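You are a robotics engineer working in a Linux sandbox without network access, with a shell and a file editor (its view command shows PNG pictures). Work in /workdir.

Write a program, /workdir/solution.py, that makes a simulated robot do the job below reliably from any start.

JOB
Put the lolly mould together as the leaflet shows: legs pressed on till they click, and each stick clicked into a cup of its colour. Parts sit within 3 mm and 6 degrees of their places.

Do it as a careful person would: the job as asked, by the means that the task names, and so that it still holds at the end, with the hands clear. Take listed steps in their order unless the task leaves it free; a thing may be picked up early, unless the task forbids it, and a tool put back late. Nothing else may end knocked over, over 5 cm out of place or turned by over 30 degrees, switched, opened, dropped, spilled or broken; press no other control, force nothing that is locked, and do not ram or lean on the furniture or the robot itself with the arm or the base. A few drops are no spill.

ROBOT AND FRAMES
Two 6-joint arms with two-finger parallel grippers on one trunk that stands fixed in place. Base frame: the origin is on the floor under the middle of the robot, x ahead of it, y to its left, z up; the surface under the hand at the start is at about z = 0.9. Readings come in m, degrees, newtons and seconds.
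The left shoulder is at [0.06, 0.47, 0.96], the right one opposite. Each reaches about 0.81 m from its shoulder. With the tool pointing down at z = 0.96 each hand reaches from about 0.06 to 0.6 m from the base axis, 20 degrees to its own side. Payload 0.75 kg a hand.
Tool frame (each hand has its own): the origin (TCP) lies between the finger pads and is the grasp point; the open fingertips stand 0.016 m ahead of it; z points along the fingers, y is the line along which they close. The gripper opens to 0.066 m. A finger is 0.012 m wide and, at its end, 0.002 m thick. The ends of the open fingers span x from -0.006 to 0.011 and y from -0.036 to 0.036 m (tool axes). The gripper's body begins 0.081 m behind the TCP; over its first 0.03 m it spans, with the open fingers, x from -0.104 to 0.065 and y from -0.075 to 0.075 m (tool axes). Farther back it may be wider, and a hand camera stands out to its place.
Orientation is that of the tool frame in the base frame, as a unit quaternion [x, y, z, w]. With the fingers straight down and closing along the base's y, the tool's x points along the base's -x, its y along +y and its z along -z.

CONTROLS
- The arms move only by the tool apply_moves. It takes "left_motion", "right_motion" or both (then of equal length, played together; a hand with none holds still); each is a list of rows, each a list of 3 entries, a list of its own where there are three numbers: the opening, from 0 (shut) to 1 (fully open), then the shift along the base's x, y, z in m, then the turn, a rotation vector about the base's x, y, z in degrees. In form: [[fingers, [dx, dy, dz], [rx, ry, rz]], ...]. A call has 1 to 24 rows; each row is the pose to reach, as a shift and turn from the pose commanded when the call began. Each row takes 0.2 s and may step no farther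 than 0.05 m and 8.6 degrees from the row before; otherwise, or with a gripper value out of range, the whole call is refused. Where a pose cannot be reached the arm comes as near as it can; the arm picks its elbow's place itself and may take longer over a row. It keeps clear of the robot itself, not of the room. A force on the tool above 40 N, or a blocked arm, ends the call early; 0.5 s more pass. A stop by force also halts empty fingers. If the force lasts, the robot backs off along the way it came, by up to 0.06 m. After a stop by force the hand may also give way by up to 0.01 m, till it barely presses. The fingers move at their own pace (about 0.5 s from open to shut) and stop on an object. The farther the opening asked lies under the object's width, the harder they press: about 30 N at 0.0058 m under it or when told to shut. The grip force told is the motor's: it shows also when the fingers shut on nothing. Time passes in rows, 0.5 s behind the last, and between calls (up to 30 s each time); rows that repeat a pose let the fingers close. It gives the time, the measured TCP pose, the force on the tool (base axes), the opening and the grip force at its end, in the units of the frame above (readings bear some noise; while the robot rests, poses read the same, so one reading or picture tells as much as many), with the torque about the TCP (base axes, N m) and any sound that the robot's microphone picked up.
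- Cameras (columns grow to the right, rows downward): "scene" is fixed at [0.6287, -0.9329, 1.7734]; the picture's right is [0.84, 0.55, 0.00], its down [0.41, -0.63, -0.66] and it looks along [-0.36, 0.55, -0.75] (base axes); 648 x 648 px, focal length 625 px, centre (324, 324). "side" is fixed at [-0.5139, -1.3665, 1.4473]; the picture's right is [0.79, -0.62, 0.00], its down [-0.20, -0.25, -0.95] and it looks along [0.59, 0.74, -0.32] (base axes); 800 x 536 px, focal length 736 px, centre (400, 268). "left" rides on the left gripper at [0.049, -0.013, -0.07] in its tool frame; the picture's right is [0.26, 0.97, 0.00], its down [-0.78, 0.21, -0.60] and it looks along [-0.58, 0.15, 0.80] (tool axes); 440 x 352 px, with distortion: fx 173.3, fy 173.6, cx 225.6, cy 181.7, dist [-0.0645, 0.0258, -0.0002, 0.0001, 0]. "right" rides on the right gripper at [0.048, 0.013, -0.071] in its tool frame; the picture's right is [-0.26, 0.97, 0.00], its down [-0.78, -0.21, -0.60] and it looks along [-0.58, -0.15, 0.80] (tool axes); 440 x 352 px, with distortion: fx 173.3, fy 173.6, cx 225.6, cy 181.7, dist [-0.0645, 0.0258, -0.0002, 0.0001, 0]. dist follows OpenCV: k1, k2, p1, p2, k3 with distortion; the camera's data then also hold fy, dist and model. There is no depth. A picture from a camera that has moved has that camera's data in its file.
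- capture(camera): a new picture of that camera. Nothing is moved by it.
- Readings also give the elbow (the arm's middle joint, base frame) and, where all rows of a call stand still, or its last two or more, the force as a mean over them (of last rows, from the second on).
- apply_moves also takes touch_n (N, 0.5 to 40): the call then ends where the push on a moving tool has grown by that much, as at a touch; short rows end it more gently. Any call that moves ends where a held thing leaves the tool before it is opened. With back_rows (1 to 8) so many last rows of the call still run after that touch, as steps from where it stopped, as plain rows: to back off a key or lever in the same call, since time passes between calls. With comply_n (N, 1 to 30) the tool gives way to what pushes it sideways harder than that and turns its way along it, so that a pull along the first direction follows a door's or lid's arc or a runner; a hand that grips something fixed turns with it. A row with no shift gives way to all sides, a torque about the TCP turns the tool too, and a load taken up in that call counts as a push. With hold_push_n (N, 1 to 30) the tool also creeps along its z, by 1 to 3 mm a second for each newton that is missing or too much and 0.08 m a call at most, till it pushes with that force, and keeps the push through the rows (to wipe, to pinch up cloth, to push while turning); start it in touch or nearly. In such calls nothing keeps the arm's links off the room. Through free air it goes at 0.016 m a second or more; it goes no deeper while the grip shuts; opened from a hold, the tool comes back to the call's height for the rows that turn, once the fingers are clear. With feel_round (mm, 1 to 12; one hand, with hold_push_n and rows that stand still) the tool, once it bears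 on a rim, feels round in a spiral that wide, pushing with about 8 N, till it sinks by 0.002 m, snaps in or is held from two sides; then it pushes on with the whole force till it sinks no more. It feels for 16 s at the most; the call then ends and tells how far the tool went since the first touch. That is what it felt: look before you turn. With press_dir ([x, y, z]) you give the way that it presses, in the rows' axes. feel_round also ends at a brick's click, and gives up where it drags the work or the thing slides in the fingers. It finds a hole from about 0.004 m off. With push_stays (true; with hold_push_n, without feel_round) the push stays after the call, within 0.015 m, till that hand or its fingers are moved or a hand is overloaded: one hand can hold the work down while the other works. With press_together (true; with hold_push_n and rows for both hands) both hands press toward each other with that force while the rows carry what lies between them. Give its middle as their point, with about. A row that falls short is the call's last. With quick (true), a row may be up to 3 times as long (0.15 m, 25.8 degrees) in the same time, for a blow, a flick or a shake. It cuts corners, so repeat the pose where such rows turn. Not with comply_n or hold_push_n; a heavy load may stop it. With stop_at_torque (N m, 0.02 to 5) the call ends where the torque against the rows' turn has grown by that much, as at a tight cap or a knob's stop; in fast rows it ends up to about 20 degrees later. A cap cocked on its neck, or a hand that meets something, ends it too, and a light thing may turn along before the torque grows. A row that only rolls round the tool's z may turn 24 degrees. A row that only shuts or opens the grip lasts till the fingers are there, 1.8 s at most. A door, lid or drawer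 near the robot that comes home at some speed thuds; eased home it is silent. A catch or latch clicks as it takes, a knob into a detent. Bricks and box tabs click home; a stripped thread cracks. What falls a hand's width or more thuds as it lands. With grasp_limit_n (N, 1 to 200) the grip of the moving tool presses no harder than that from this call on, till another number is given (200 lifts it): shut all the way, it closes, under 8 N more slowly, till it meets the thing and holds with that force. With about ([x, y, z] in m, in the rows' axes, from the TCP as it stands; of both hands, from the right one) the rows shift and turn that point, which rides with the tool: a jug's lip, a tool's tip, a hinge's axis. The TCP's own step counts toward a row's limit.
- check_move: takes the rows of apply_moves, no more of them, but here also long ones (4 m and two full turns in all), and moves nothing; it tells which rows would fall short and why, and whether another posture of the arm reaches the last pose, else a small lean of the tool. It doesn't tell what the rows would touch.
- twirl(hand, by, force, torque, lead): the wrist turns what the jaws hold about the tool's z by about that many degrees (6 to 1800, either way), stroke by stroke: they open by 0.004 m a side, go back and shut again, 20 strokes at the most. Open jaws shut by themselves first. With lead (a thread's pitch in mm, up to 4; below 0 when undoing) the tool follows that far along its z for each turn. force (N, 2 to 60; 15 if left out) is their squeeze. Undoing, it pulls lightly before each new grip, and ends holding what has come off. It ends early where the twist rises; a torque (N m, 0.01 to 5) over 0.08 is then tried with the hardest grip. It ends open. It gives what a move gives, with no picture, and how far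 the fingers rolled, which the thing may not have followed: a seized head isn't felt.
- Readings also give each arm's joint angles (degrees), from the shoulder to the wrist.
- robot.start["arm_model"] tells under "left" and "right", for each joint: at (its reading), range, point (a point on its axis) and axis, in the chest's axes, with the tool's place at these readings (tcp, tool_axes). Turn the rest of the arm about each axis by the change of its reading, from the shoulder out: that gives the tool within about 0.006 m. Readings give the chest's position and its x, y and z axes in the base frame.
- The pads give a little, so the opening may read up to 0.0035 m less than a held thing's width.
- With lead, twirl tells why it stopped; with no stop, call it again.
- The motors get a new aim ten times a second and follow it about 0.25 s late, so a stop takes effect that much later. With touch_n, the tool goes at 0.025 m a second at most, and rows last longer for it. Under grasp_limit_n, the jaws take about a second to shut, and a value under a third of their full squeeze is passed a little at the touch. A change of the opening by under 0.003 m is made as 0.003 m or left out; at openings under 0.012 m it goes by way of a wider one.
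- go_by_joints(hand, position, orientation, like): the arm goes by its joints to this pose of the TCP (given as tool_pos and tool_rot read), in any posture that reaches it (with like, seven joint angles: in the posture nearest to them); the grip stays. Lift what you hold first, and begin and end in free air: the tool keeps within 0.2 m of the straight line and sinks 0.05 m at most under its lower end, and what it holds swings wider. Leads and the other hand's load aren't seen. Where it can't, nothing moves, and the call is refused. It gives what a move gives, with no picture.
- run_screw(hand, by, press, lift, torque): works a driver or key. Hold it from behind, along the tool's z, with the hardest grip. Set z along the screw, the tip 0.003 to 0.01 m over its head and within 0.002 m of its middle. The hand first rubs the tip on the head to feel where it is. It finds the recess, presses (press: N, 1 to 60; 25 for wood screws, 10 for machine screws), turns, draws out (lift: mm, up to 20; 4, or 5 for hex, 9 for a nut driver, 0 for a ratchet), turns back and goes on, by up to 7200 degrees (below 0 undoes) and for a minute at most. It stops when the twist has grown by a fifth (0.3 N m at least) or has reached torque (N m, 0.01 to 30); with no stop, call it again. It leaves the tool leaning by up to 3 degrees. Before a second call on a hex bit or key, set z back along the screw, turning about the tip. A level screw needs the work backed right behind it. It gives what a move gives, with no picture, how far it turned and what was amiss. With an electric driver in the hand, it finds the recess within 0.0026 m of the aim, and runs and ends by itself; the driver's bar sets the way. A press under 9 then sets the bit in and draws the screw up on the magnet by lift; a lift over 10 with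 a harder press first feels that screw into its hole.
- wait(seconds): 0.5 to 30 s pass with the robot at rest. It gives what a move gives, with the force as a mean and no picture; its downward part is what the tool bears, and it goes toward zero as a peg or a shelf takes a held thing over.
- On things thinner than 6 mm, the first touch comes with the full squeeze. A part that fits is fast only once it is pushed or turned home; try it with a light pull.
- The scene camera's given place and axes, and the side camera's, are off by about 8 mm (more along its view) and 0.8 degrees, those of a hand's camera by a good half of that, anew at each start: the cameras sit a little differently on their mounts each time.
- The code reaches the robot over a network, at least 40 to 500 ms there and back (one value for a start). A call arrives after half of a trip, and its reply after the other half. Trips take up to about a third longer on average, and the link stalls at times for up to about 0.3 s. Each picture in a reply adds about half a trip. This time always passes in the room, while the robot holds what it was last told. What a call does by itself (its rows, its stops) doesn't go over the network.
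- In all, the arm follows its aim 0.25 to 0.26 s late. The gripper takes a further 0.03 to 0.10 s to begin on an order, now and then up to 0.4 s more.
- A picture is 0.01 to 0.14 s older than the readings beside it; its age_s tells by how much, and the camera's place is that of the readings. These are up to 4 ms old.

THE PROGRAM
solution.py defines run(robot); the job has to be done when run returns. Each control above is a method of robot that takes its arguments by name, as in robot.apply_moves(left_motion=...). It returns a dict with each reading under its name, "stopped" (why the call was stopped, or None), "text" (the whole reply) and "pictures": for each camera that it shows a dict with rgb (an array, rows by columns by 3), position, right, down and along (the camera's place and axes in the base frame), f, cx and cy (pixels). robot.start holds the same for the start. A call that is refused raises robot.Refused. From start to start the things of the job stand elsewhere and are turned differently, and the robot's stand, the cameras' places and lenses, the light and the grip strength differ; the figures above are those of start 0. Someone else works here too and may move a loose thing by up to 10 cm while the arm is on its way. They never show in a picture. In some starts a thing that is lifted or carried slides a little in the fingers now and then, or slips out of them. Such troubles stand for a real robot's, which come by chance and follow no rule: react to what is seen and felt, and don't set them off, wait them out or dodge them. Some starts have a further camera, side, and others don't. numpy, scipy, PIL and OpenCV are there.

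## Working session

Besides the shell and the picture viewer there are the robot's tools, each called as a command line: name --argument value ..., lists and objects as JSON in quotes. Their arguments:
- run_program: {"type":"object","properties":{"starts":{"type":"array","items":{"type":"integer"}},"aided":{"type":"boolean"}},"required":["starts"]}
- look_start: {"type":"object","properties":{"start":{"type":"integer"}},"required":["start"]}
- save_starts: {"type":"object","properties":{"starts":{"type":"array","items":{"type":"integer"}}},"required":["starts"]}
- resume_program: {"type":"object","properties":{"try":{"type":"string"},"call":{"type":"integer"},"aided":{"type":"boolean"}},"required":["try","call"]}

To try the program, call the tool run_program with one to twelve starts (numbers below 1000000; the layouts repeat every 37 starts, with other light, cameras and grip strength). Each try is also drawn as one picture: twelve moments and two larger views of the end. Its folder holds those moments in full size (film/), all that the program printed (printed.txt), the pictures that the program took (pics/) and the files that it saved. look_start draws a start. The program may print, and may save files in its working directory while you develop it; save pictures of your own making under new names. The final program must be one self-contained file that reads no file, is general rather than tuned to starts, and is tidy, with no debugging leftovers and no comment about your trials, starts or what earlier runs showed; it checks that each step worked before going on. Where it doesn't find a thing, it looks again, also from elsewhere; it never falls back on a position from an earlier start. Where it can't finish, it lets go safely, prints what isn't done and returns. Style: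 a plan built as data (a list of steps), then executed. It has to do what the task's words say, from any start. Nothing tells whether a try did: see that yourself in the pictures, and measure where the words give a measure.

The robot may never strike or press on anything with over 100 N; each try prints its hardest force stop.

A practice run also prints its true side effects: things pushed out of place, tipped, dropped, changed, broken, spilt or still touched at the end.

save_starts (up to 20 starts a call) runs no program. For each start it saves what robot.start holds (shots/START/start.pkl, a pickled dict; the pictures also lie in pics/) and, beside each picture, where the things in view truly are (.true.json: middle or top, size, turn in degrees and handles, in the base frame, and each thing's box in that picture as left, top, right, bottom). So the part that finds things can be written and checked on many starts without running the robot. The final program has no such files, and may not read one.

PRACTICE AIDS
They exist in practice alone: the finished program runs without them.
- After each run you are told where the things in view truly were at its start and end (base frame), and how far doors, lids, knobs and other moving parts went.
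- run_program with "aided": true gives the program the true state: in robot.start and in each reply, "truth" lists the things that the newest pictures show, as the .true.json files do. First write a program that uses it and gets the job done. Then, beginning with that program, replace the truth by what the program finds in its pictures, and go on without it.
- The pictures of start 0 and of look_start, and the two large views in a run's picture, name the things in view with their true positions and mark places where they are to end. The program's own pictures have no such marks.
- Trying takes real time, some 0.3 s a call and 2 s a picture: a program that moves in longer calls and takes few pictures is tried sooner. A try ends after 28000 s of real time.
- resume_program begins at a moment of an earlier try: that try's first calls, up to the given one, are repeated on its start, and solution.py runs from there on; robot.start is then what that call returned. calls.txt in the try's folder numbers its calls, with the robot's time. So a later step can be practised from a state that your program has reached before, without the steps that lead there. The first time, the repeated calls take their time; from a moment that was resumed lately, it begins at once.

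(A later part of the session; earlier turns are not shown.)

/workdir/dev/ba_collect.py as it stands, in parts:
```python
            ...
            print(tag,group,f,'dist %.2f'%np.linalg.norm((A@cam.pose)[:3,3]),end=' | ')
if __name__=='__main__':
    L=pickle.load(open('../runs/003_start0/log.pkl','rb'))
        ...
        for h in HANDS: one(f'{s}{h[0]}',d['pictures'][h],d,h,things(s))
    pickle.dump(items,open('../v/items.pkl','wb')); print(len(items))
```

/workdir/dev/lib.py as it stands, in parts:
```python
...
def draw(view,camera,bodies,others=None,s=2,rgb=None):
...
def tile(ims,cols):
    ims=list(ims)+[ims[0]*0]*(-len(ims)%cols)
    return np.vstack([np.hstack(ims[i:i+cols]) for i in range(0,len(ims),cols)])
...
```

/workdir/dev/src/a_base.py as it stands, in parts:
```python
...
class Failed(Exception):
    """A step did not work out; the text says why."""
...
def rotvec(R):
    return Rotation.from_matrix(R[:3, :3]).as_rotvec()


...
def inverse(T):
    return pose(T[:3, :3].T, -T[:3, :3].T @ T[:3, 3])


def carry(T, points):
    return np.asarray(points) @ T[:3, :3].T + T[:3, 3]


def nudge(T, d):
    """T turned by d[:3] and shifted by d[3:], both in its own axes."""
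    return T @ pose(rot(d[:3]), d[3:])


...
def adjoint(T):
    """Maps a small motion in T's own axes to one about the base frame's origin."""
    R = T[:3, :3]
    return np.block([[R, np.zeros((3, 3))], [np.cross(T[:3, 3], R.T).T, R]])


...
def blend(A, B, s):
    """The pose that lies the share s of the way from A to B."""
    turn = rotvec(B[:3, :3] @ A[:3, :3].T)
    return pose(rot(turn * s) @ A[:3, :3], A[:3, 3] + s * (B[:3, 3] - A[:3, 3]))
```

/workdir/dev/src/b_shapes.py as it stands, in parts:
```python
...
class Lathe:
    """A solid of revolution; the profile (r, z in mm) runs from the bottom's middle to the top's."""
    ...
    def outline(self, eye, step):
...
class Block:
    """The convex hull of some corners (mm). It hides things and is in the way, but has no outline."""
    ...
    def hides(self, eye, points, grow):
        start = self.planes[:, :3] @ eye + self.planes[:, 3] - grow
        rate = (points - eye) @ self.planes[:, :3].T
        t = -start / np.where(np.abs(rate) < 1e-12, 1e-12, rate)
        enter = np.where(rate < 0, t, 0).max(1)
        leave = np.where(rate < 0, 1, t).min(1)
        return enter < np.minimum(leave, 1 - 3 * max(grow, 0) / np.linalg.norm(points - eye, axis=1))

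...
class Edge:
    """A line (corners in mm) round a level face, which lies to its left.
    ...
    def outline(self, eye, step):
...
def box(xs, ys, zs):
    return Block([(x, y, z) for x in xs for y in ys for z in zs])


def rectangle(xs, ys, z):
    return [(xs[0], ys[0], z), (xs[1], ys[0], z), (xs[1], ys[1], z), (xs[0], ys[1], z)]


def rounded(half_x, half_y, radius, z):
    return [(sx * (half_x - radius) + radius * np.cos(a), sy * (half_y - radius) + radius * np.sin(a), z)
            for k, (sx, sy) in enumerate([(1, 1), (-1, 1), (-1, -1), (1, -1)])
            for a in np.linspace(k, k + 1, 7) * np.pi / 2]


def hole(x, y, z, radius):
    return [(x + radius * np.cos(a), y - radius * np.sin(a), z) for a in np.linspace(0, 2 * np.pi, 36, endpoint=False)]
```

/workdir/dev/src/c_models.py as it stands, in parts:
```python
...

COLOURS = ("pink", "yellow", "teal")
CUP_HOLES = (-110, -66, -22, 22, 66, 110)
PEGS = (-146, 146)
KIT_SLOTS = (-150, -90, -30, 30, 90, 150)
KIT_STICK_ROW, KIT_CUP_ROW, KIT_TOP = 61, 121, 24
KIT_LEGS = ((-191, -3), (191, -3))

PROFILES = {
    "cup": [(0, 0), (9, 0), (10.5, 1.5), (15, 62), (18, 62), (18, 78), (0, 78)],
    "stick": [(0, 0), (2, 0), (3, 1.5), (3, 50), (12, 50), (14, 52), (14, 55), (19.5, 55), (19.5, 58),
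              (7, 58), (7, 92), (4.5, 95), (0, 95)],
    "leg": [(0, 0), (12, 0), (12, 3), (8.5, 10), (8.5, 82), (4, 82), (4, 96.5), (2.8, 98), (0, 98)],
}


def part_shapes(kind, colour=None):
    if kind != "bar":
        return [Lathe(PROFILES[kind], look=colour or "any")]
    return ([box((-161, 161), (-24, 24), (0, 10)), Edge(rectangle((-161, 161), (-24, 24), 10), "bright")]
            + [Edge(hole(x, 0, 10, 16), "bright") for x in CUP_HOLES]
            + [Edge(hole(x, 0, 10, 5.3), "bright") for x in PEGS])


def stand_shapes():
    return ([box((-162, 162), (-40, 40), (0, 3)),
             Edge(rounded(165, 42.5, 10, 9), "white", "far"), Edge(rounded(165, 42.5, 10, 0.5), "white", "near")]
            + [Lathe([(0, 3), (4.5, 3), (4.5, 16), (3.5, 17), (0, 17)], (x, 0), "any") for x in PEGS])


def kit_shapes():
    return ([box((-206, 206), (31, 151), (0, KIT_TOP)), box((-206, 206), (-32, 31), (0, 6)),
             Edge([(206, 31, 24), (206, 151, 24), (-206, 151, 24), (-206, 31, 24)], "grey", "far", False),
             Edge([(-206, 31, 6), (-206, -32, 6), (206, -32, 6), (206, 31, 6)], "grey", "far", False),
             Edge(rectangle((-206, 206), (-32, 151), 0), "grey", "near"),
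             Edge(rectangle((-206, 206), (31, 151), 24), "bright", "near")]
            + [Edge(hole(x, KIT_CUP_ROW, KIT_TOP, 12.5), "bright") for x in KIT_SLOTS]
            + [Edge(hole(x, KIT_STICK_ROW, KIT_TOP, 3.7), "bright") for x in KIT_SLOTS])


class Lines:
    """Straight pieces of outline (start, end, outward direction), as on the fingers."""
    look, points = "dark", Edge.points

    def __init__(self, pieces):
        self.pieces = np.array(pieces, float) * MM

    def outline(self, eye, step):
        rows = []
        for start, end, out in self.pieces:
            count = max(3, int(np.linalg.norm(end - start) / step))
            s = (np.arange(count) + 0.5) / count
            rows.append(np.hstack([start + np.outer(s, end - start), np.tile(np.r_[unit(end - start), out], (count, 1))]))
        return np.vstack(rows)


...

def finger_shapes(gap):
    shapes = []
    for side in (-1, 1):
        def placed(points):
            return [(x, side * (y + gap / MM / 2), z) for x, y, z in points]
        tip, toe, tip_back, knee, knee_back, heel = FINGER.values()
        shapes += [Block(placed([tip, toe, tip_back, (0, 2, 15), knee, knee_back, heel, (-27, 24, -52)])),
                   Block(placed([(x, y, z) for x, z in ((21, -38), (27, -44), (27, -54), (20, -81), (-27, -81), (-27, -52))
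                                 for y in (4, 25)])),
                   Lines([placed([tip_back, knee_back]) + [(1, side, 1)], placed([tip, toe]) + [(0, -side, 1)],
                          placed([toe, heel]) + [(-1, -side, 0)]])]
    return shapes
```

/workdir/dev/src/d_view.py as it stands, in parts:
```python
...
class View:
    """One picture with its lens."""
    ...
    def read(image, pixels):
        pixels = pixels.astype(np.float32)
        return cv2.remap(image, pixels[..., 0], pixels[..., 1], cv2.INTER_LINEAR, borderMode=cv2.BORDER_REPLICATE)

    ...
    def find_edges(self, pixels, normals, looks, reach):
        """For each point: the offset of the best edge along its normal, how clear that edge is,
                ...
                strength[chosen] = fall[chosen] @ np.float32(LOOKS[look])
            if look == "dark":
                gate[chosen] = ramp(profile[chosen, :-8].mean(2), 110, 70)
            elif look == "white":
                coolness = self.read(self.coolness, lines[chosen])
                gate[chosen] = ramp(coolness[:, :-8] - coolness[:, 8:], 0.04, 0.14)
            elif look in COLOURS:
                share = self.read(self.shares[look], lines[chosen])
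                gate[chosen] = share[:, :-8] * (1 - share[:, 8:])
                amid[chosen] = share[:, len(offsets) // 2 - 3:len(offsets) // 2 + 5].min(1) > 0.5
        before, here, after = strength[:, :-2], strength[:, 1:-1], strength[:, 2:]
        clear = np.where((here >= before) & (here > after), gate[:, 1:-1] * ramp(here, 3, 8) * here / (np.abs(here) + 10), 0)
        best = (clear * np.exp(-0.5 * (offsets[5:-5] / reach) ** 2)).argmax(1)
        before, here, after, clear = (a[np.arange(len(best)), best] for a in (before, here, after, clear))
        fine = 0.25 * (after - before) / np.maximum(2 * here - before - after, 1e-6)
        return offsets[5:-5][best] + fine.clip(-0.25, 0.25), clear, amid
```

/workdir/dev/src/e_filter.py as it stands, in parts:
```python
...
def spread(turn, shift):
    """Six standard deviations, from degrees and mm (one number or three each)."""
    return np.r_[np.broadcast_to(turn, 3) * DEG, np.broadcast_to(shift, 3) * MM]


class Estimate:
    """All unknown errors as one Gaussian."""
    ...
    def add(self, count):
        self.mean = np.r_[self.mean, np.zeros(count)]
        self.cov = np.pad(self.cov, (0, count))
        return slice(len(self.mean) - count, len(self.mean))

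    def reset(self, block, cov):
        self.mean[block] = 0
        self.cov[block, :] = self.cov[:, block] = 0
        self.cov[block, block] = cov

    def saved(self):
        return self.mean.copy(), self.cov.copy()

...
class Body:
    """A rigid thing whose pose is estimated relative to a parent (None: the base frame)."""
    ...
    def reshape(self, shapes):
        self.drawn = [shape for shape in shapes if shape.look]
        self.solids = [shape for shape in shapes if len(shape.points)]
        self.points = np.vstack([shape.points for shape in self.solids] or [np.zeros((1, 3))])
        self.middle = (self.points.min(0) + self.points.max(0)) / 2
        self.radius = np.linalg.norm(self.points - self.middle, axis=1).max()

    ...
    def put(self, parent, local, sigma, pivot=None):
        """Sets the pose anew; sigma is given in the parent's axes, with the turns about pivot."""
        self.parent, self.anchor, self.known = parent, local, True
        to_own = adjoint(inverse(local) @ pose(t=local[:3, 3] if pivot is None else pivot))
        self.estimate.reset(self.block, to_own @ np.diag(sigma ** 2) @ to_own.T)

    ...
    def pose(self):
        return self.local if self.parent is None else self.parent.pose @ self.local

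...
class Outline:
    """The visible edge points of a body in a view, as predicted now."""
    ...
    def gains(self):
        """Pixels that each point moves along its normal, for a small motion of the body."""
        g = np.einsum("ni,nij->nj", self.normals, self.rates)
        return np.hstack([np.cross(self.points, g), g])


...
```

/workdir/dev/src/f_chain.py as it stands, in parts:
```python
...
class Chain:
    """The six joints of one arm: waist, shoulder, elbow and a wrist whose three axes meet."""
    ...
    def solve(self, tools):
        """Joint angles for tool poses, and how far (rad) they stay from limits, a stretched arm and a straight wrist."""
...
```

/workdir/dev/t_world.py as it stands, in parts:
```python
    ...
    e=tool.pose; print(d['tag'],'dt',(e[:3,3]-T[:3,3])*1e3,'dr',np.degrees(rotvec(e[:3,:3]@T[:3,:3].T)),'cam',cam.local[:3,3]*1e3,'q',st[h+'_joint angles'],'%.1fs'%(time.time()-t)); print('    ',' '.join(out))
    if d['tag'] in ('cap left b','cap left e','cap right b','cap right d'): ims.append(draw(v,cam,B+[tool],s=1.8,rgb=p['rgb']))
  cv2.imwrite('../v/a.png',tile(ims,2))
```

```bash
cd /workdir/dev; cat > ba.py <<'E'
from lib import *
import sys
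P=dict(
 cup_r0=9.,cup_r1=10.5,cup_r2=15.,cup_zc=62.,cup_rc=18.,cup_rt=18.,cup_h=78.,cup_y=121.,cup_p=60.,
 st_rb=3.,st_zp=50.,st_rp0=12.,st_rp=14.,st_zd=55.,st_rd=19.5,st_zd2=58.,st_rh=7.,st_rh2=7.,st_zh=92.,st_rt=4.5,st_y=61.,st_p=60.,
 lg_rf=12.,lg_zf=3.,lg_zb=10.,lg_rb=8.5,lg_rb2=8.5,lg_zs=82.,lg_rp=4.,lg_zp=96.5,lg_rt=2.8,lg_x=191.,lg_y=-3.,
 b_rh=16.,b_rs=5.3,b_px=146.,b_p=44.,b_w=24.,
 k_bx=206.,k_y0=31.,k_y1=151.,k_z=24.,k_px=200.,k_py=-32.,k_pz=6.,k_rc=12.5,k_rs=3.7,
 s_w=42.5,s_r=10.,s_z=9.,s_z0=.5,s_px=146.,s_pr=4.5,s_pz=3.,s_ph=17.)
if os.path.exists('../v/P.json'): P.update(json.load(open('../v/P.json')))
def shapes(kind,colour,p):
    g=type('g',(),p)
    if kind=='cup': return [Lathe([(0,0),(g.cup_r0,0),(g.cup_r1,1.5),(g.cup_r2,g.cup_zc),(g.cup_rc,g.cup_zc),(g.cup_rt,g.cup_h),(0,g.cup_h)],look=colour)]
    if kind=='stick': return [Lathe([(0,0),(2,0),(g.st_rb,1.5),(g.st_rb,g.st_zp),(g.st_rp0,g.st_zp),(g.st_rp,g.st_zp+2),(g.st_rp,g.st_zd),(g.st_rd,g.st_zd),(g.st_rd,g.st_zd2),(g.st_rh,g.st_zd2),(g.st_rh2,g.st_zh),(g.st_rt,95),(0,95)],look=colour)]
    if kind=='leg': return [Lathe([(0,0),(g.lg_rf,0),(g.lg_rf,g.lg_zf),(g.lg_rb,g.lg_zb),(g.lg_rb2,g.lg_zs),(g.lg_rp,g.lg_zs),(g.lg_rp,g.lg_zp),(g.lg_rt,98),(0,98)],look='any')]
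    if kind=='bar': return [box((-161,161),(-g.b_w,g.b_w),(0,10)),Edge(rectangle((-161,161),(-g.b_w,g.b_w),10),'bright')]+[Edge(hole((i-2.5)*g.b_p,0,10,g.b_rh),'bright') for i in range(6)]+[Edge(hole(x*g.b_px,0,10,g.b_rs),'bright') for x in(-1,1)]
    if kind=='stand': return [box((-162,162),(-40,40),(0,g.s_pz)),Edge(rounded(165,g.s_w,g.s_r,g.s_z),'white','far'),Edge(rounded(165,g.s_w,g.s_r,g.s_z0),'white','near')]+[Lathe([(0,g.s_pz),(g.s_pr,g.s_pz),(g.s_pr,g.s_ph-1),(g.s_pr-1,g.s_ph),(0,g.s_ph)],(x*g.s_px,0),'any') for x in(-1,1)]
    if kind=='kit': return [box((-g.k_bx,g.k_bx),(g.k_y0,g.k_y1),(0,g.k_z)),box((-g.k_px,g.k_px),(g.k_py,g.k_y0),(0,g.k_pz)),
        Edge([(g.k_bx,g.k_y0,g.k_z),(g.k_bx,g.k_y1,g.k_z),(-g.k_bx,g.k_y1,g.k_z),(-g.k_bx,g.k_y0,g.k_z)],'grey','far',False),
        Edge([(-g.k_px,g.k_y0,g.k_pz),(-g.k_px,g.k_py,g.k_pz),(g.k_px,g.k_py,g.k_pz),(g.k_px,g.k_y0,g.k_pz)],'grey','far',False),
        Edge([(-g.k_bx,g.k_y0,g.k_z),(g.k_bx,g.k_y0,g.k_z)],'bright','near',False)]+[Edge(hole((i-2.5)*g.cup_p,g.cup_y,g.k_z,g.k_rc),'bright') for i in range(6)]+[Edge(hole((i-2.5)*g.st_p,g.st_y,g.k_z,g.k_rs),'bright') for i in range(6)]
def place(kind,T,own,p):
    if not own: return T
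    x=T[0,3]/MM
    if kind=='cup': return at(round(x/60-.5)*p['cup_p']*MM+p['cup_p']*MM/2,p['cup_y']*MM,.004)
    if kind=='stick': return at(round(x/60-.5)*p['st_p']*MM+p['st_p']*MM/2,p['st_y']*MM,.004)
    if kind=='leg': return at(np.sign(x)*p['lg_x']*MM,p['lg_y']*MM,.006)
    if kind=='bar': return at(0,0,.014)
    return np.eye(4)
PRE={'cup':['cup_'],'stick':['st_'],'leg':['lg_'],'bar':['b_'],'stand':['s_'],'kit':['k_','cup_y','cup_p','st_y','st_p']}
_cache={}
def cshapes(kind,colour,p):
    key=(kind,colour,tuple(v for k,v in p.items() if any(k.startswith(a) for a in PRE[kind])))
    if key not in _cache: _cache[key]=shapes(kind,colour,p)
    return _cache[key]
def scene(it):
    E=Estimate(); B=[]
    for kind,colour,T,own in it['bodies']:
        b=Body(E,kind,cshapes(kind,colour,P),colour); b.put(None,place(kind,T,own,P),spread(0,0)); b.own=own; b.T=T; B.append(b)
    cam=Body(E,'camera'); cam.put(None,it['cam'],spread(0,0))
    tool=Body(E,'tool',finger_shapes(it['gap'])); tool.put(cam,it['tool'],spread(0,0))
    return B,cam,tool
def run(items,reach,tol,free=None):
    names=[k for k in P if free is None or any(k.startswith(f) for f in free)]; n=len(names)
    H=np.eye(n)/1.5**2; g=np.zeros(n); back=[]; stats={}
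    for it in items:
        v=it.setdefault('view',None) or View(it['picture']); it['view']=v
        B,cam,tool=scene(it); A=[];r=[];w=[]
        for b in B:
            if not b.own: continue
            o=Outline(v,cam,b,B+[tool])
            if o.count<5: continue
            off,clear,amid=v.find_edges(o.pixels,o.normals,o.looks,reach)
            eye=carry(inverse(b.pose),cam.pose[:3,3]); step=max(np.linalg.norm(eye),.09)*3/v.focal[0]
            gn=o.gains(); J=np.zeros((o.count,n+9)); J[:,n:n+6]=gn*np.r_[[1]*3,[1]*3]
            J[:,n+6]=np.isin(o.looks,COLOURS); J[:,n+7]=o.looks=='bright'; J[:,n+8]=o.looks=='white'
            base=len(np.vstack([s.outline(eye,step) for s in b.drawn]))
            for j,k in enumerate(names):
                if not any(k.startswith(a) for a in PRE[b.kind]): continue
                p=dict(P); p[k]+=1e-3
                T=place(b.kind,b.T,True,p); e2=carry(inverse(T),cam.pose[:3,3])
                rows=np.vstack([s.outline(e2,step) for s in cshapes(b.kind,b.colour,p) if s.look])
                if len(rows)!=base: continue
                J[:,j]=((carry(T,rows[o.index,:3])-o.points)*gn[:,3:]).sum(1)/1e-3
            A.append(J);r.append(off);w.append(clear/(1+(off/tol)**2)**2/.4**2*.3)
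            s=stats.setdefault(b.kind,[0,0,[]]); s[0]+=((clear>.25)&(abs(off)<1)).sum(); s[1]+=(~amid|((clear>.25)&(abs(off)<1))).sum(); s[2]+=list(off[clear>.25])
        A,r,w=np.vstack(A),np.concatenate(r),np.concatenate(w)
        M=A.T@(A*w[:,None]); b=A.T@(w*r); M[n:,n:]+=np.diag([1/.03**2]*3+[1/.01**2]*3+[1/.15**2]*3)
        S=np.linalg.solve(M[n:,n:],np.c_[M[n:,:n],b[n:]]); H+=M[:n,:n]-M[:n,n:]@S[:,:n]; g+=b[:n]-M[:n,n:]@S[:,n]; back.append(S)
    d=np.linalg.solve(H,g); sd=np.sqrt(np.diag(np.linalg.inv(H)))
    for it,S in zip(items,back):
        m=S[:,n]-S[:,:n]@d; it['cam']=inverse(pose(rot(m[:3]),m[3:6]))@it['cam']
    for k,x in zip(names,d): P[k]=float(P[k]+x)
    _cache.clear()
    print({k:'%.2f/%.2f'%(s[0]/s[1],np.median(np.abs(s[2]))) for k,s in stats.items()})
    return dict(zip(names,sd))
if __name__=='__main__':
    items=[it for it in pickle.load(open('../v/items.pkl','rb')) if np.linalg.norm(it['cam'][:3,3])<.345]; print(len(items))
    for reach,tol in((4,2.5),(3,1.5),(2.5,1),(2,.8),(2,.7)): sd=run(items,reach,tol)
    print('  '.join('%s %.2f(%.2f)'%(k,P[k],sd[k]) for k in sd)); json.dump(P,open('../v/P.json','w'))
    ims=[]
    for it in items:
        if it['tag'] in('cap left c','cap left e','cap right b','cap right d'):
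            B,cam,tool=scene(it); ims.append(draw(it['view'],cam,[b for b in B if b.own],B+[tool],s=2,rgb=it['picture']['rgb'])[:450])
    cv2.imwrite('../v/a.png',tile(ims,2))
E
rm -f ../v/P.json; time python3 ba.py | fold -w 200
```

```text
54
{'kit': '0.44/1.03', 'bar': '1.00/0.19', 'cup': '0.68/0.66', 'leg': '0.55/0.81', 'stick': '0.81/0.48', 'stand': '0.85/0.29'}
{'kit': '0.90/0.19', 'bar': '1.00/0.12', 'cup': '0.77/0.48', 'leg': '0.78/0.41', 'stick': '0.96/0.19', 'stand': '0.90/0.14'}
{'kit': '0.95/0.14', 'bar': '1.00/0.11', 'cup': '0.77/0.42', 'leg': '0.79/0.31', 'stick': '0.96/0.17', 'stand': '0.93/0.11'}
{'kit': '0.95/0.13', 'bar': '1.00/0.11', 'cup': '0.78/0.40', 'leg': '0.81/0.28', 'stick': '0.97/0.17', 'stand': '0.93/0.10'}
{'kit': '0.94/0.13', 'bar': '1.00/0.11', 'cup': '0.77/0.38', 'leg': '0.82/0.27', 'stick': '0.97/0.16', 'stand': '0.93/0.10'}
cup_r0 9.00(1.50)  cup_r1 8.04(0.23)  cup_r2 15.46(0.17)  cup_zc 61.32(0.44)  cup_rc 17.77(0.15)  cup_rt 19.41(0.09)  cup_h 78.03(0.21)  cup_y 120.64(0.11)  cup_p 59.82(0.05)  st_rb 3.17(0.11)  st_zp 
47.26(0.81)  st_rp0 13.80(0.77)  st_rp 14.00(1.50)  st_zd 53.99(0.21)  st_rd 19.24(0.07)  st_zd2 55.88(0.20)  st_rh 7.93(0.29)  st_rh2 7.35(0.10)  st_zh 91.81(0.34)  st_rt 5.45(0.14)  st_y 60.70(0.08)
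  st_p 59.81(0.04)  lg_rf 11.91(0.09)  lg_zf 4.50(0.75)  lg_zb 15.29(1.03)  lg_rb 9.01(0.08)  lg_rb2 8.99(0.06)  lg_zs 82.51(0.20)  lg_rp 4.93(0.07)  lg_zp 94.85(0.48)  lg_rt 3.81(0.12)  lg_x 190.26(0
.13)  lg_y -3.22(0.06)  b_rh 16.00(0.04)  b_rs 5.07(0.06)  b_px 145.75(0.09)  b_p 43.91(0.02)  b_w 24.40(0.03)  k_bx 209.51(0.14)  k_y0 30.82(0.07)  k_y1 152.82(0.15)  k_z 20.69(0.14)  k_px 209.49(0.2
5)  k_py -30.87(0.07)  k_pz 5.66(0.31)  k_rc 12.89(0.09)  k_rs 3.38(0.11)  s_w 42.45(0.12)  s_r 14.14(0.35)  s_z 10.44(0.75)  s_z0 4.75(0.85)  s_px 145.37(0.22)  s_pr 4.24(0.13)  s_pz -0.01(0.77)  s_p
h 14.35(0.77)
real	1m0.101s
user	1m12.719s
sys	0m4.133s
```

View /workdir/v/a.png

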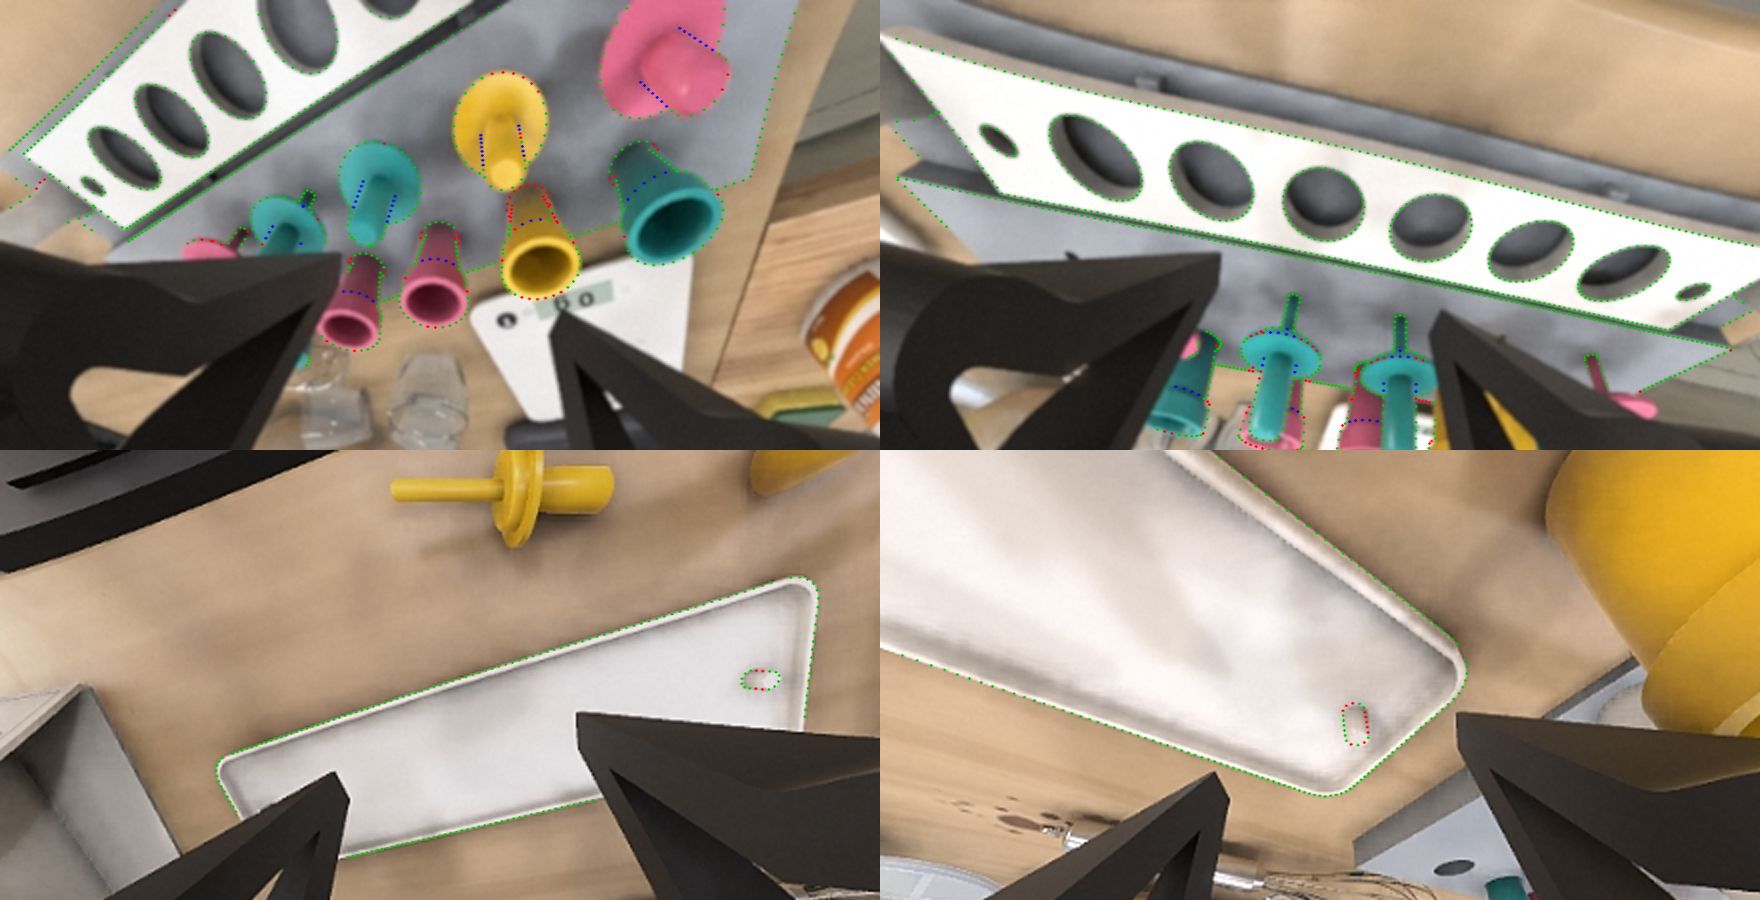

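```bash
cd /workdir/dev; cat > t_cup.py <<'E'
from ba import *
items=pickle.load(open('../v/items.pkl','rb'))
items=[it for it in items if it['tag'] in ('cap left c','cap left b','cap right e','cap left d')]
for k in range(3): run(items,2,.8,free=['none'])
ims=[]
for it in items:
    B,cam,tool=scene(it); v=it['view']
    for b in B:
        if b.kind!='cup': continue
        if it['group']=='stand':
            if abs(b.T[2,3])>.002: continue
            b.put(None,b.pose,spread(0,[4,4,0])); print(fit(v,cam,b,B+[tool]))
        o=Outline(v,cam,b,B+[tool])
        if o.count<35: continue
        im=draw(v,cam,[b],B+[tool],s=5,rgb=it['picture']['rgb']); c=((o.pixels.min(0)+o.pixels.max(0))/2*5).astype(int)
        im=np.pad(im,((200,200),(200,200),(0,0)))[c[1]:c[1]+400,c[0]+50:c[0]+350]; ims.append(im)
cv2.imwrite('../v/a.png',tile(ims[:10],5))
E
python3 t_cup.py
```

```text
{'kit': '0.73/0.45', 'bar': '1.00/0.14', 'cup': '0.58/0.53', 'leg': '0.62/0.42', 'stick': '0.80/0.44', 'stand': '0.57/0.64'}
{'kit': '0.82/0.33', 'bar': '1.00/0.13', 'cup': '0.68/0.39', 'leg': '0.64/0.29', 'stick': '0.89/0.28', 'stand': '0.61/0.13'}
{'kit': '0.85/0.24', 'bar': '1.00/0.12', 'cup': '0.72/0.40', 'leg': '0.65/0.31', 'stick': '0.91/0.24', 'stand': '0.62/0.09'}
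37/65 score 0.64 surprise 0.9
```

View /workdir/v/a.png

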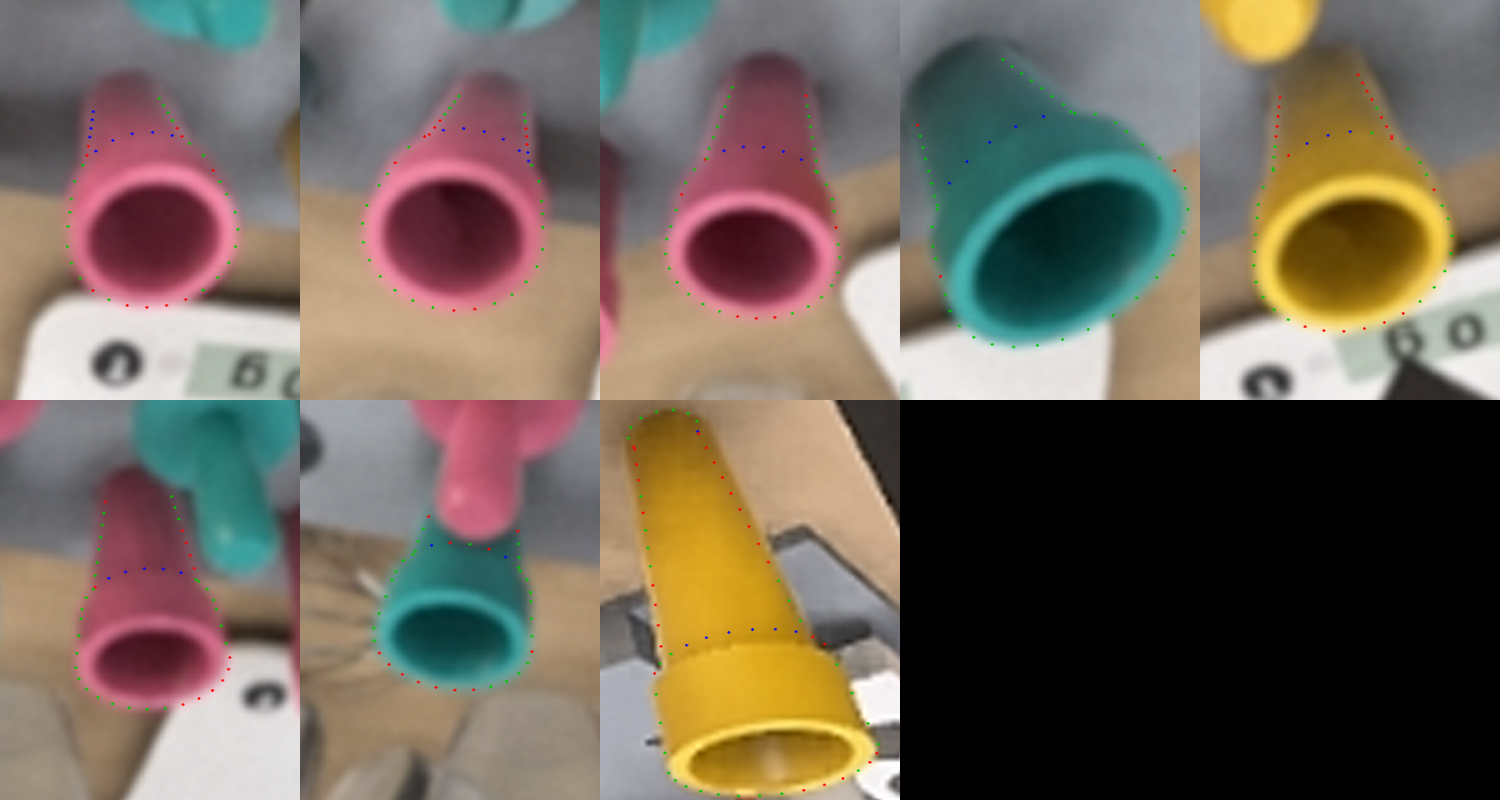

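```bash
cd /workdir/dev; python3 - <<'E'
s=open('src/c_models.py').read()
head=s[:s.index('COLOURS =')]
lines=s[s.index('class Lines:'):]
mid='''COLOURS = ("pink", "yellow", "teal")
CUP_HOLES = (-110, -66, -22, 22, 66, 110)
PEGS = (-146, 146)
KIT_SLOTS = (-150, -90, -30, 30, 90, 150)
KIT_ROWS = {"stick": 61, "cup": 121}
KIT_LEGS = ((-190.5, -3), (190.5, -3))
KIT_TOP, KIT_PLATE, KIT_SOCKET, KIT_BED = 21, 6, 4, 14
STAND_FLOOR, PEG_TOP, SHOULDER, BAR_TOP, COLLAR, CUP_TOP, PLUG, DISC = 3, 17, 82.5, 10, 63, 78, 48, 54

PROFILES = {
    "cup": [(0, 0), (9.5, 0), (11, 1.5), (15.2, COLLAR), (18, COLLAR), (18, CUP_TOP), (0, CUP_TOP)],
    "stick": [(0, 0), (2, 0), (3.2, 1.5), (3.2, PLUG), (13, PLUG), (14, PLUG + 2), (14, DISC), (19.4, DISC), (19.4, 56.5),
              (7.5, 56.5), (7.4, 92), (5.4, 95), (0, 95)],
    "leg": [(0, 0), (12, 0), (12, 4.5), (9, 14), (9, SHOULDER), (4.8, SHOULDER), (4.8, 95), (3.6, 98), (0, 98)],
}


def part_shapes(kind, colour=None):
    if kind != "bar":
        return [Lathe(PROFILES[kind], look=colour or "any")]
    return ([box((-161, 161), (-24, 24), (0, BAR_TOP)), Edge(rectangle((-161, 161), (-24.2, 24.2), BAR_TOP), "bright")]
            + [Edge(hole(x, 0, BAR_TOP, 16), "bright") for x in CUP_HOLES]
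            + [Edge(hole(x, 0, BAR_TOP, 5.2), "bright") for x in PEGS])


def stand_shapes():
    rim = ([box((-155, 155), (y, y + 2), (0, 12)) for y in (-42, 40)] + [box((x, x + 2), (-32, 32), (0, 12)) for x in (-164.5, 162.5)])
    pegs = [Lathe([(0, STAND_FLOOR), (4.4, STAND_FLOOR), (4.4, 16), (3.4, PEG_TOP), (0, PEG_TOP)], (x, 0), "any") for x in PEGS]
    return (rim + pegs + [box((-158, 158), (-36, 36), (0, STAND_FLOOR)), Edge(rounded(165, 42.5, 14, 12.5), "white", "far"),
                          Edge(rounded(165, 42.5, 14, 6.5), "white", "near")])


def kit_shapes():
    block, plate = rectangle((-210, 210), (31, 153), KIT_TOP), rectangle((-210, 210), (-31, 31), KIT_PLATE)
    return ([box((-210, 210), (31, 153), (0, KIT_TOP)), box((-210, 210), (-31, 31), (0, KIT_PLATE)),
             Edge(block[1:] + block[:1], "grey", "far", False), Edge(plate[3:] + plate[:3], "grey", "far", False),
             Edge(block[:2], "bright", "near", False)]
            + [box((x - 4, x + 4), (-28, 28), (KIT_PLATE, KIT_BED)) for x in (-80, 80)]
            + [Edge(hole(x, KIT_ROWS[kind], KIT_TOP, r), "bright") for x in KIT_SLOTS for kind, r in (("cup", 13), ("stick", 3.5))])


def leaflet_shapes():
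    """The board with the leaflet, which leans back to the right of the kit; in the kit's frame."""
    return [Block([(x, y, z) for x in (630, 1070) for y, z in ((-15, 0), (200, 0), (125, 270), (160, 270))], 25)]


'''
s=head+mid+lines
s=s.replace("def finger_shapes(gap):\n    shapes = []","""def hand_shapes(gap):
    shapes = [box((-22, 22), (-75, 75), (-108, -81)), box((20, 66), (-30, 30), (-110, -69)),
              box((-104, -20), (-23, 23), (-140, -85)), box((-35, 35), (-38, 38), (-235, -108))]""")
s=s.replace("(0, 2, 15), knee, knee_back, heel, (-27, 24, -52)])),","(-1, 1.5, 15), knee, knee_back, heel, (-25, 24, -52)]), 6),")
open('src/c_models.py','w').write(s)
s=open('src/b_shapes.py').read()
s=s.replace('''        start = self.planes[:, :3] @ eye + self.planes[:, 3] - grow
''','''        start = self.planes[:, :3] @ eye + self.planes[:, 3] - grow
        if start.max() < 20 * MM and len(self.planes) == 6:
            return np.zeros(len(points), bool)
''')
open('src/b_shapes.py','w').write(s)
s=open('src/d_view.py').read()
s=s.replace("gate[chosen] = share[:, :-8] * (1 - share[:, 8:])","""inside = self.read(self.shares[look], lines[chosen] - normals[chosen, None])
                gate[chosen] = np.maximum(share, inside)[:, :-8] * (1 - share[:, 8:])""")
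open('src/d_view.py','w').write(s)
E
sed -i 's/finger_shapes/hand_shapes/g' *.py
cat > src/g_arm.py <<'E'


# ---------------------------------------------------------------- the arms

FULL_GAP = 66 * MM
STIFFNESS = np.array([85.0, 265, 227, 25, 60, 15])      # N m per rad of each joint
TYPICAL_PLAY = np.array([0.3, 0.5, 0.5, 0.15, 0.2, 0.2]) * DEG


class Tool(Body):
    """A gripper. It lies off its reading by errors of the joints, and by a rest that changes as it moves."""
    ERRORS = np.r_[np.full(6, 1.0 * DEG), np.full(3, 1.0 * DEG), spread(1.2, 3), np.full(3, 3 * MM)]
    REST = spread(0.5, 1.8)

    def __init__(self, estimate, chain, reading):
        super().__init__(estimate, "tool")
        self.chain, self.errors = chain, estimate.add(len(self.ERRORS))
        estimate.reset(self.errors, np.diag(self.ERRORS ** 2))
        self.put(None, reading, self.REST)
        self.gains = self.gains_at(reading)

    def gains_at(self, reading):
        """Its motion, in its own axes, for each error: joint offsets, sag under weight, its mount, the arm's place."""
        twists = self.chain.twists(self.chain.solve(reading)[0])
        levers = (np.cross(twists[:3].T, carry(reading, [0, 0, -0.12])) + twists[3:].T)[:, 2]
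        sag = (twists * levers)[:, [1, 2, 4]] / [0.5, 0.3, 0.08]
        to_own = adjoint(inverse(reading))
        return np.hstack([to_own @ twists, to_own @ sag, np.eye(6), to_own[:, 3:]])

    def moved_to(self, reading):
        step = inverse(self.anchor) @ reading
        way = np.linalg.norm(step[:3, 3]) / 0.25 + np.linalg.norm(rotvec(step)) / (60 * DEG)
        if way > 0.002:
            self.estimate.fade(self.block, np.exp(-way - 0.01), self.REST)
        self.anchor, self.gains = reading, self.gains_at(reading)

    @property
    def local(self):
        return nudge(self.anchor, self.gains @ self.estimate.mean[self.errors] + self.estimate.mean[self.block])

    def jacobian(self):
        J = super().jacobian()
        J[:, self.errors] = J[:, self.block] @ self.gains
        return J

    def reading_for(self, T):
        """What the arm will read when the tool truly is at T."""
        reading = T
        for _ in range(2):
            error = self.gains_at(reading) @ self.estimate.mean[self.errors] + self.estimate.mean[self.block]
            reading = T @ inverse(nudge(np.eye(4), error))
        return reading


class Arm:
    """One arm with its gripper and camera. Poses are true ones unless they are called readings."""

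    def __init__(self, robot, estimate, hand):
        start = robot.start
        self.robot, self.hand, self.side = robot, hand, 1 if hand == "left" else -1
        self.chain = Chain(start["arm_model"][hand], pose(np.array(start["chest axes"]).T, start["chest position"]))
        self.tool = Tool(estimate, self.chain, self.reading_in(start))
        self.camera = Body(estimate, "camera")
        picture = start["pictures"].get(hand) or robot.capture(camera=hand)["pictures"][hand]
        axes = Rotation.from_matrix(np.array([picture["right"], picture["down"], picture["along"]]).T).as_matrix()
        self.camera.put(self.tool, inverse(self.tool.anchor) @ pose(axes, picture["position"]), spread(0.35, 5))
        self.play, self.lead = TYPICAL_PLAY.copy(), np.zeros(6)
        self.opening, self.gap, self.held, self.clicks = FULL_GAP, -1.0, None, 0
        self.take_in(start)

    def reading_in(self, reply):
        return pose(Rotation.from_quat(reply[self.hand + "_tool_rot"]).as_matrix(), reply[self.hand + "_tool_pos"])

    def take_in(self, reply):
        self.tool.moved_to(self.reading_in(reply))
        self.angles = self.chain.solve(self.tool.anchor)[0]
        self.force = np.array(reply[self.hand + "_wrist_force"])
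        if abs(reply[self.hand + "_finger_gap"] - self.gap) > 0.3 * MM:
            self.gap = reply[self.hand + "_finger_gap"]
            self.tool.reshape(hand_shapes(self.gap))

    def give(self, force):
        """How far the joints' aims must lead them for the tool to push with this force."""
        return self.chain.twists(self.angles).T @ np.r_[np.cross(self.tool.anchor[:3, 3], force), force] / STIFFNESS

    def send(self, aims, **options):
        """One call that takes the joints' aims through these angles."""
        start = self.chain.placed(self.angles + self.lead)[2]
        rows = []
        for aim in aims:
            T = self.chain.placed(aim)[2]
            turn = rotvec(T[:3, :3] @ start[:3, :3].T) / DEG
            rows.append([float(np.clip(self.opening / FULL_GAP, 0, 1)), (T[:3, 3] - start[:3, 3]).tolist(), turn.tolist()])
        try:
            reply = self.robot.apply_moves(**{self.hand + "_motion": rows}, **options)
        except self.robot.Refused as refusal:
            raise Failed(f"a move was refused: {refusal}")
        for arm in self.pair:
            before = arm.angles
            arm.take_in(reply)
            arm.lead = arm.lead + before - arm.angles
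        self.clicks += "click" in reply["text"].lower()
        self.lead = self.give(-self.force) if reply["stopped"] else aims[-1] - self.angles
        if reply["stopped"]:
            raise Failed(f"the {self.hand} arm stopped: {reply['stopped']}")

    def follow(self, path, free=True):
        """Goes through a list of joint angles. Each joint's aim leads it by the play that its friction makes."""
        for first in range(0, len(path), 23):
            aims, last, start = [], self.angles, self.lead
            lead = start
            for angles in path[first:first + 23]:
                wanted = np.clip(0.7 * lead + 20 * (angles - last), -self.play, self.play)
                lead = lead + (wanted - lead) / max(1, np.abs(wanted - lead).max() / (1.2 * DEG))
                aims.append(angles + lead)
                last = angles
            short = np.abs(last - self.angles).max() < 10 * DEG
            self.send(aims + aims[-1:])
            if free and short:
                reversal = np.clip((lead - start) / self.play, -2, 2)
                self.play = np.clip(self.play + 0.08 * (last - self.angles) * reversal, 0.3 * TYPICAL_PLAY, 3 * TYPICAL_PLAY)
            if free:
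                self.lead = np.where(np.abs(lead) > 0.9 * self.play, lead, np.clip(self.lead, -self.play, self.play))

    def glide(self, goal, pace=12 * MM, free=True):
        """Goes to a pose in a straight line, by steps of pace."""
        start, end = self.tool.anchor, self.tool.reading_for(goal)
        count = 1 + int(max(np.linalg.norm(end[:3, 3] - start[:3, 3]) / pace, np.linalg.norm(rotvec(inverse(start) @ end)) / (4 * DEG)))
        path, margin = self.chain.solve(np.array([blend(start, end, (k + 1) / count) for k in range(count)]))
        if margin.min() < -15 * DEG:
            raise Failed(f"a pose is out of the {self.hand} arm's reach")
        self.follow(list(path), free)

    def miss(self, goal):
        """How far the fingers and what they hold are from where they should be."""
        step = inverse(self.tool.pose) @ goal
        return np.linalg.norm(step[:3, 3]) + 0.05 * np.linalg.norm(rotvec(step))

    def settle(self, goal, tolerance=1.2 * MM, pace=12 * MM):
        for _ in range(3):
            if self.miss(goal) > tolerance:
                self.glide(goal, pace)

    def grip(self, opening):
        """Opens or shuts the fingers and waits till they rest."""
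        self.opening = opening
        self.send([self.angles + self.lead] * 4)

    def press(self, newtons):
        """Pushes straight down, harder row by row."""
        start, end = self.lead, self.give(-UP * newtons)
        count = 4 + int(np.abs(end - start).max() / (1.5 * DEG))
        self.send([self.angles + start + (end - start) * min(1, (k + 1) / count) for k in range(count + 1)])
E
python3 - <<'E'
s=open('/workdir/dev/src/e_filter.py').read()
s=s.replace('''    def saved(self):''','''    def fade(self, block, kept, sigma):
        """Keeps a share of what is known about a block; the rest is drawn anew."""
        self.mean[block] *= kept
        self.cov[block, :] *= kept
        self.cov[:, block] *= kept
        self.cov[block, block] += (1 - kept ** 2) * np.diag(sigma ** 2)

    def saved(self):''')
open('/workdir/dev/src/e_filter.py','w').write(s)
E
```

```text
(no output)
```

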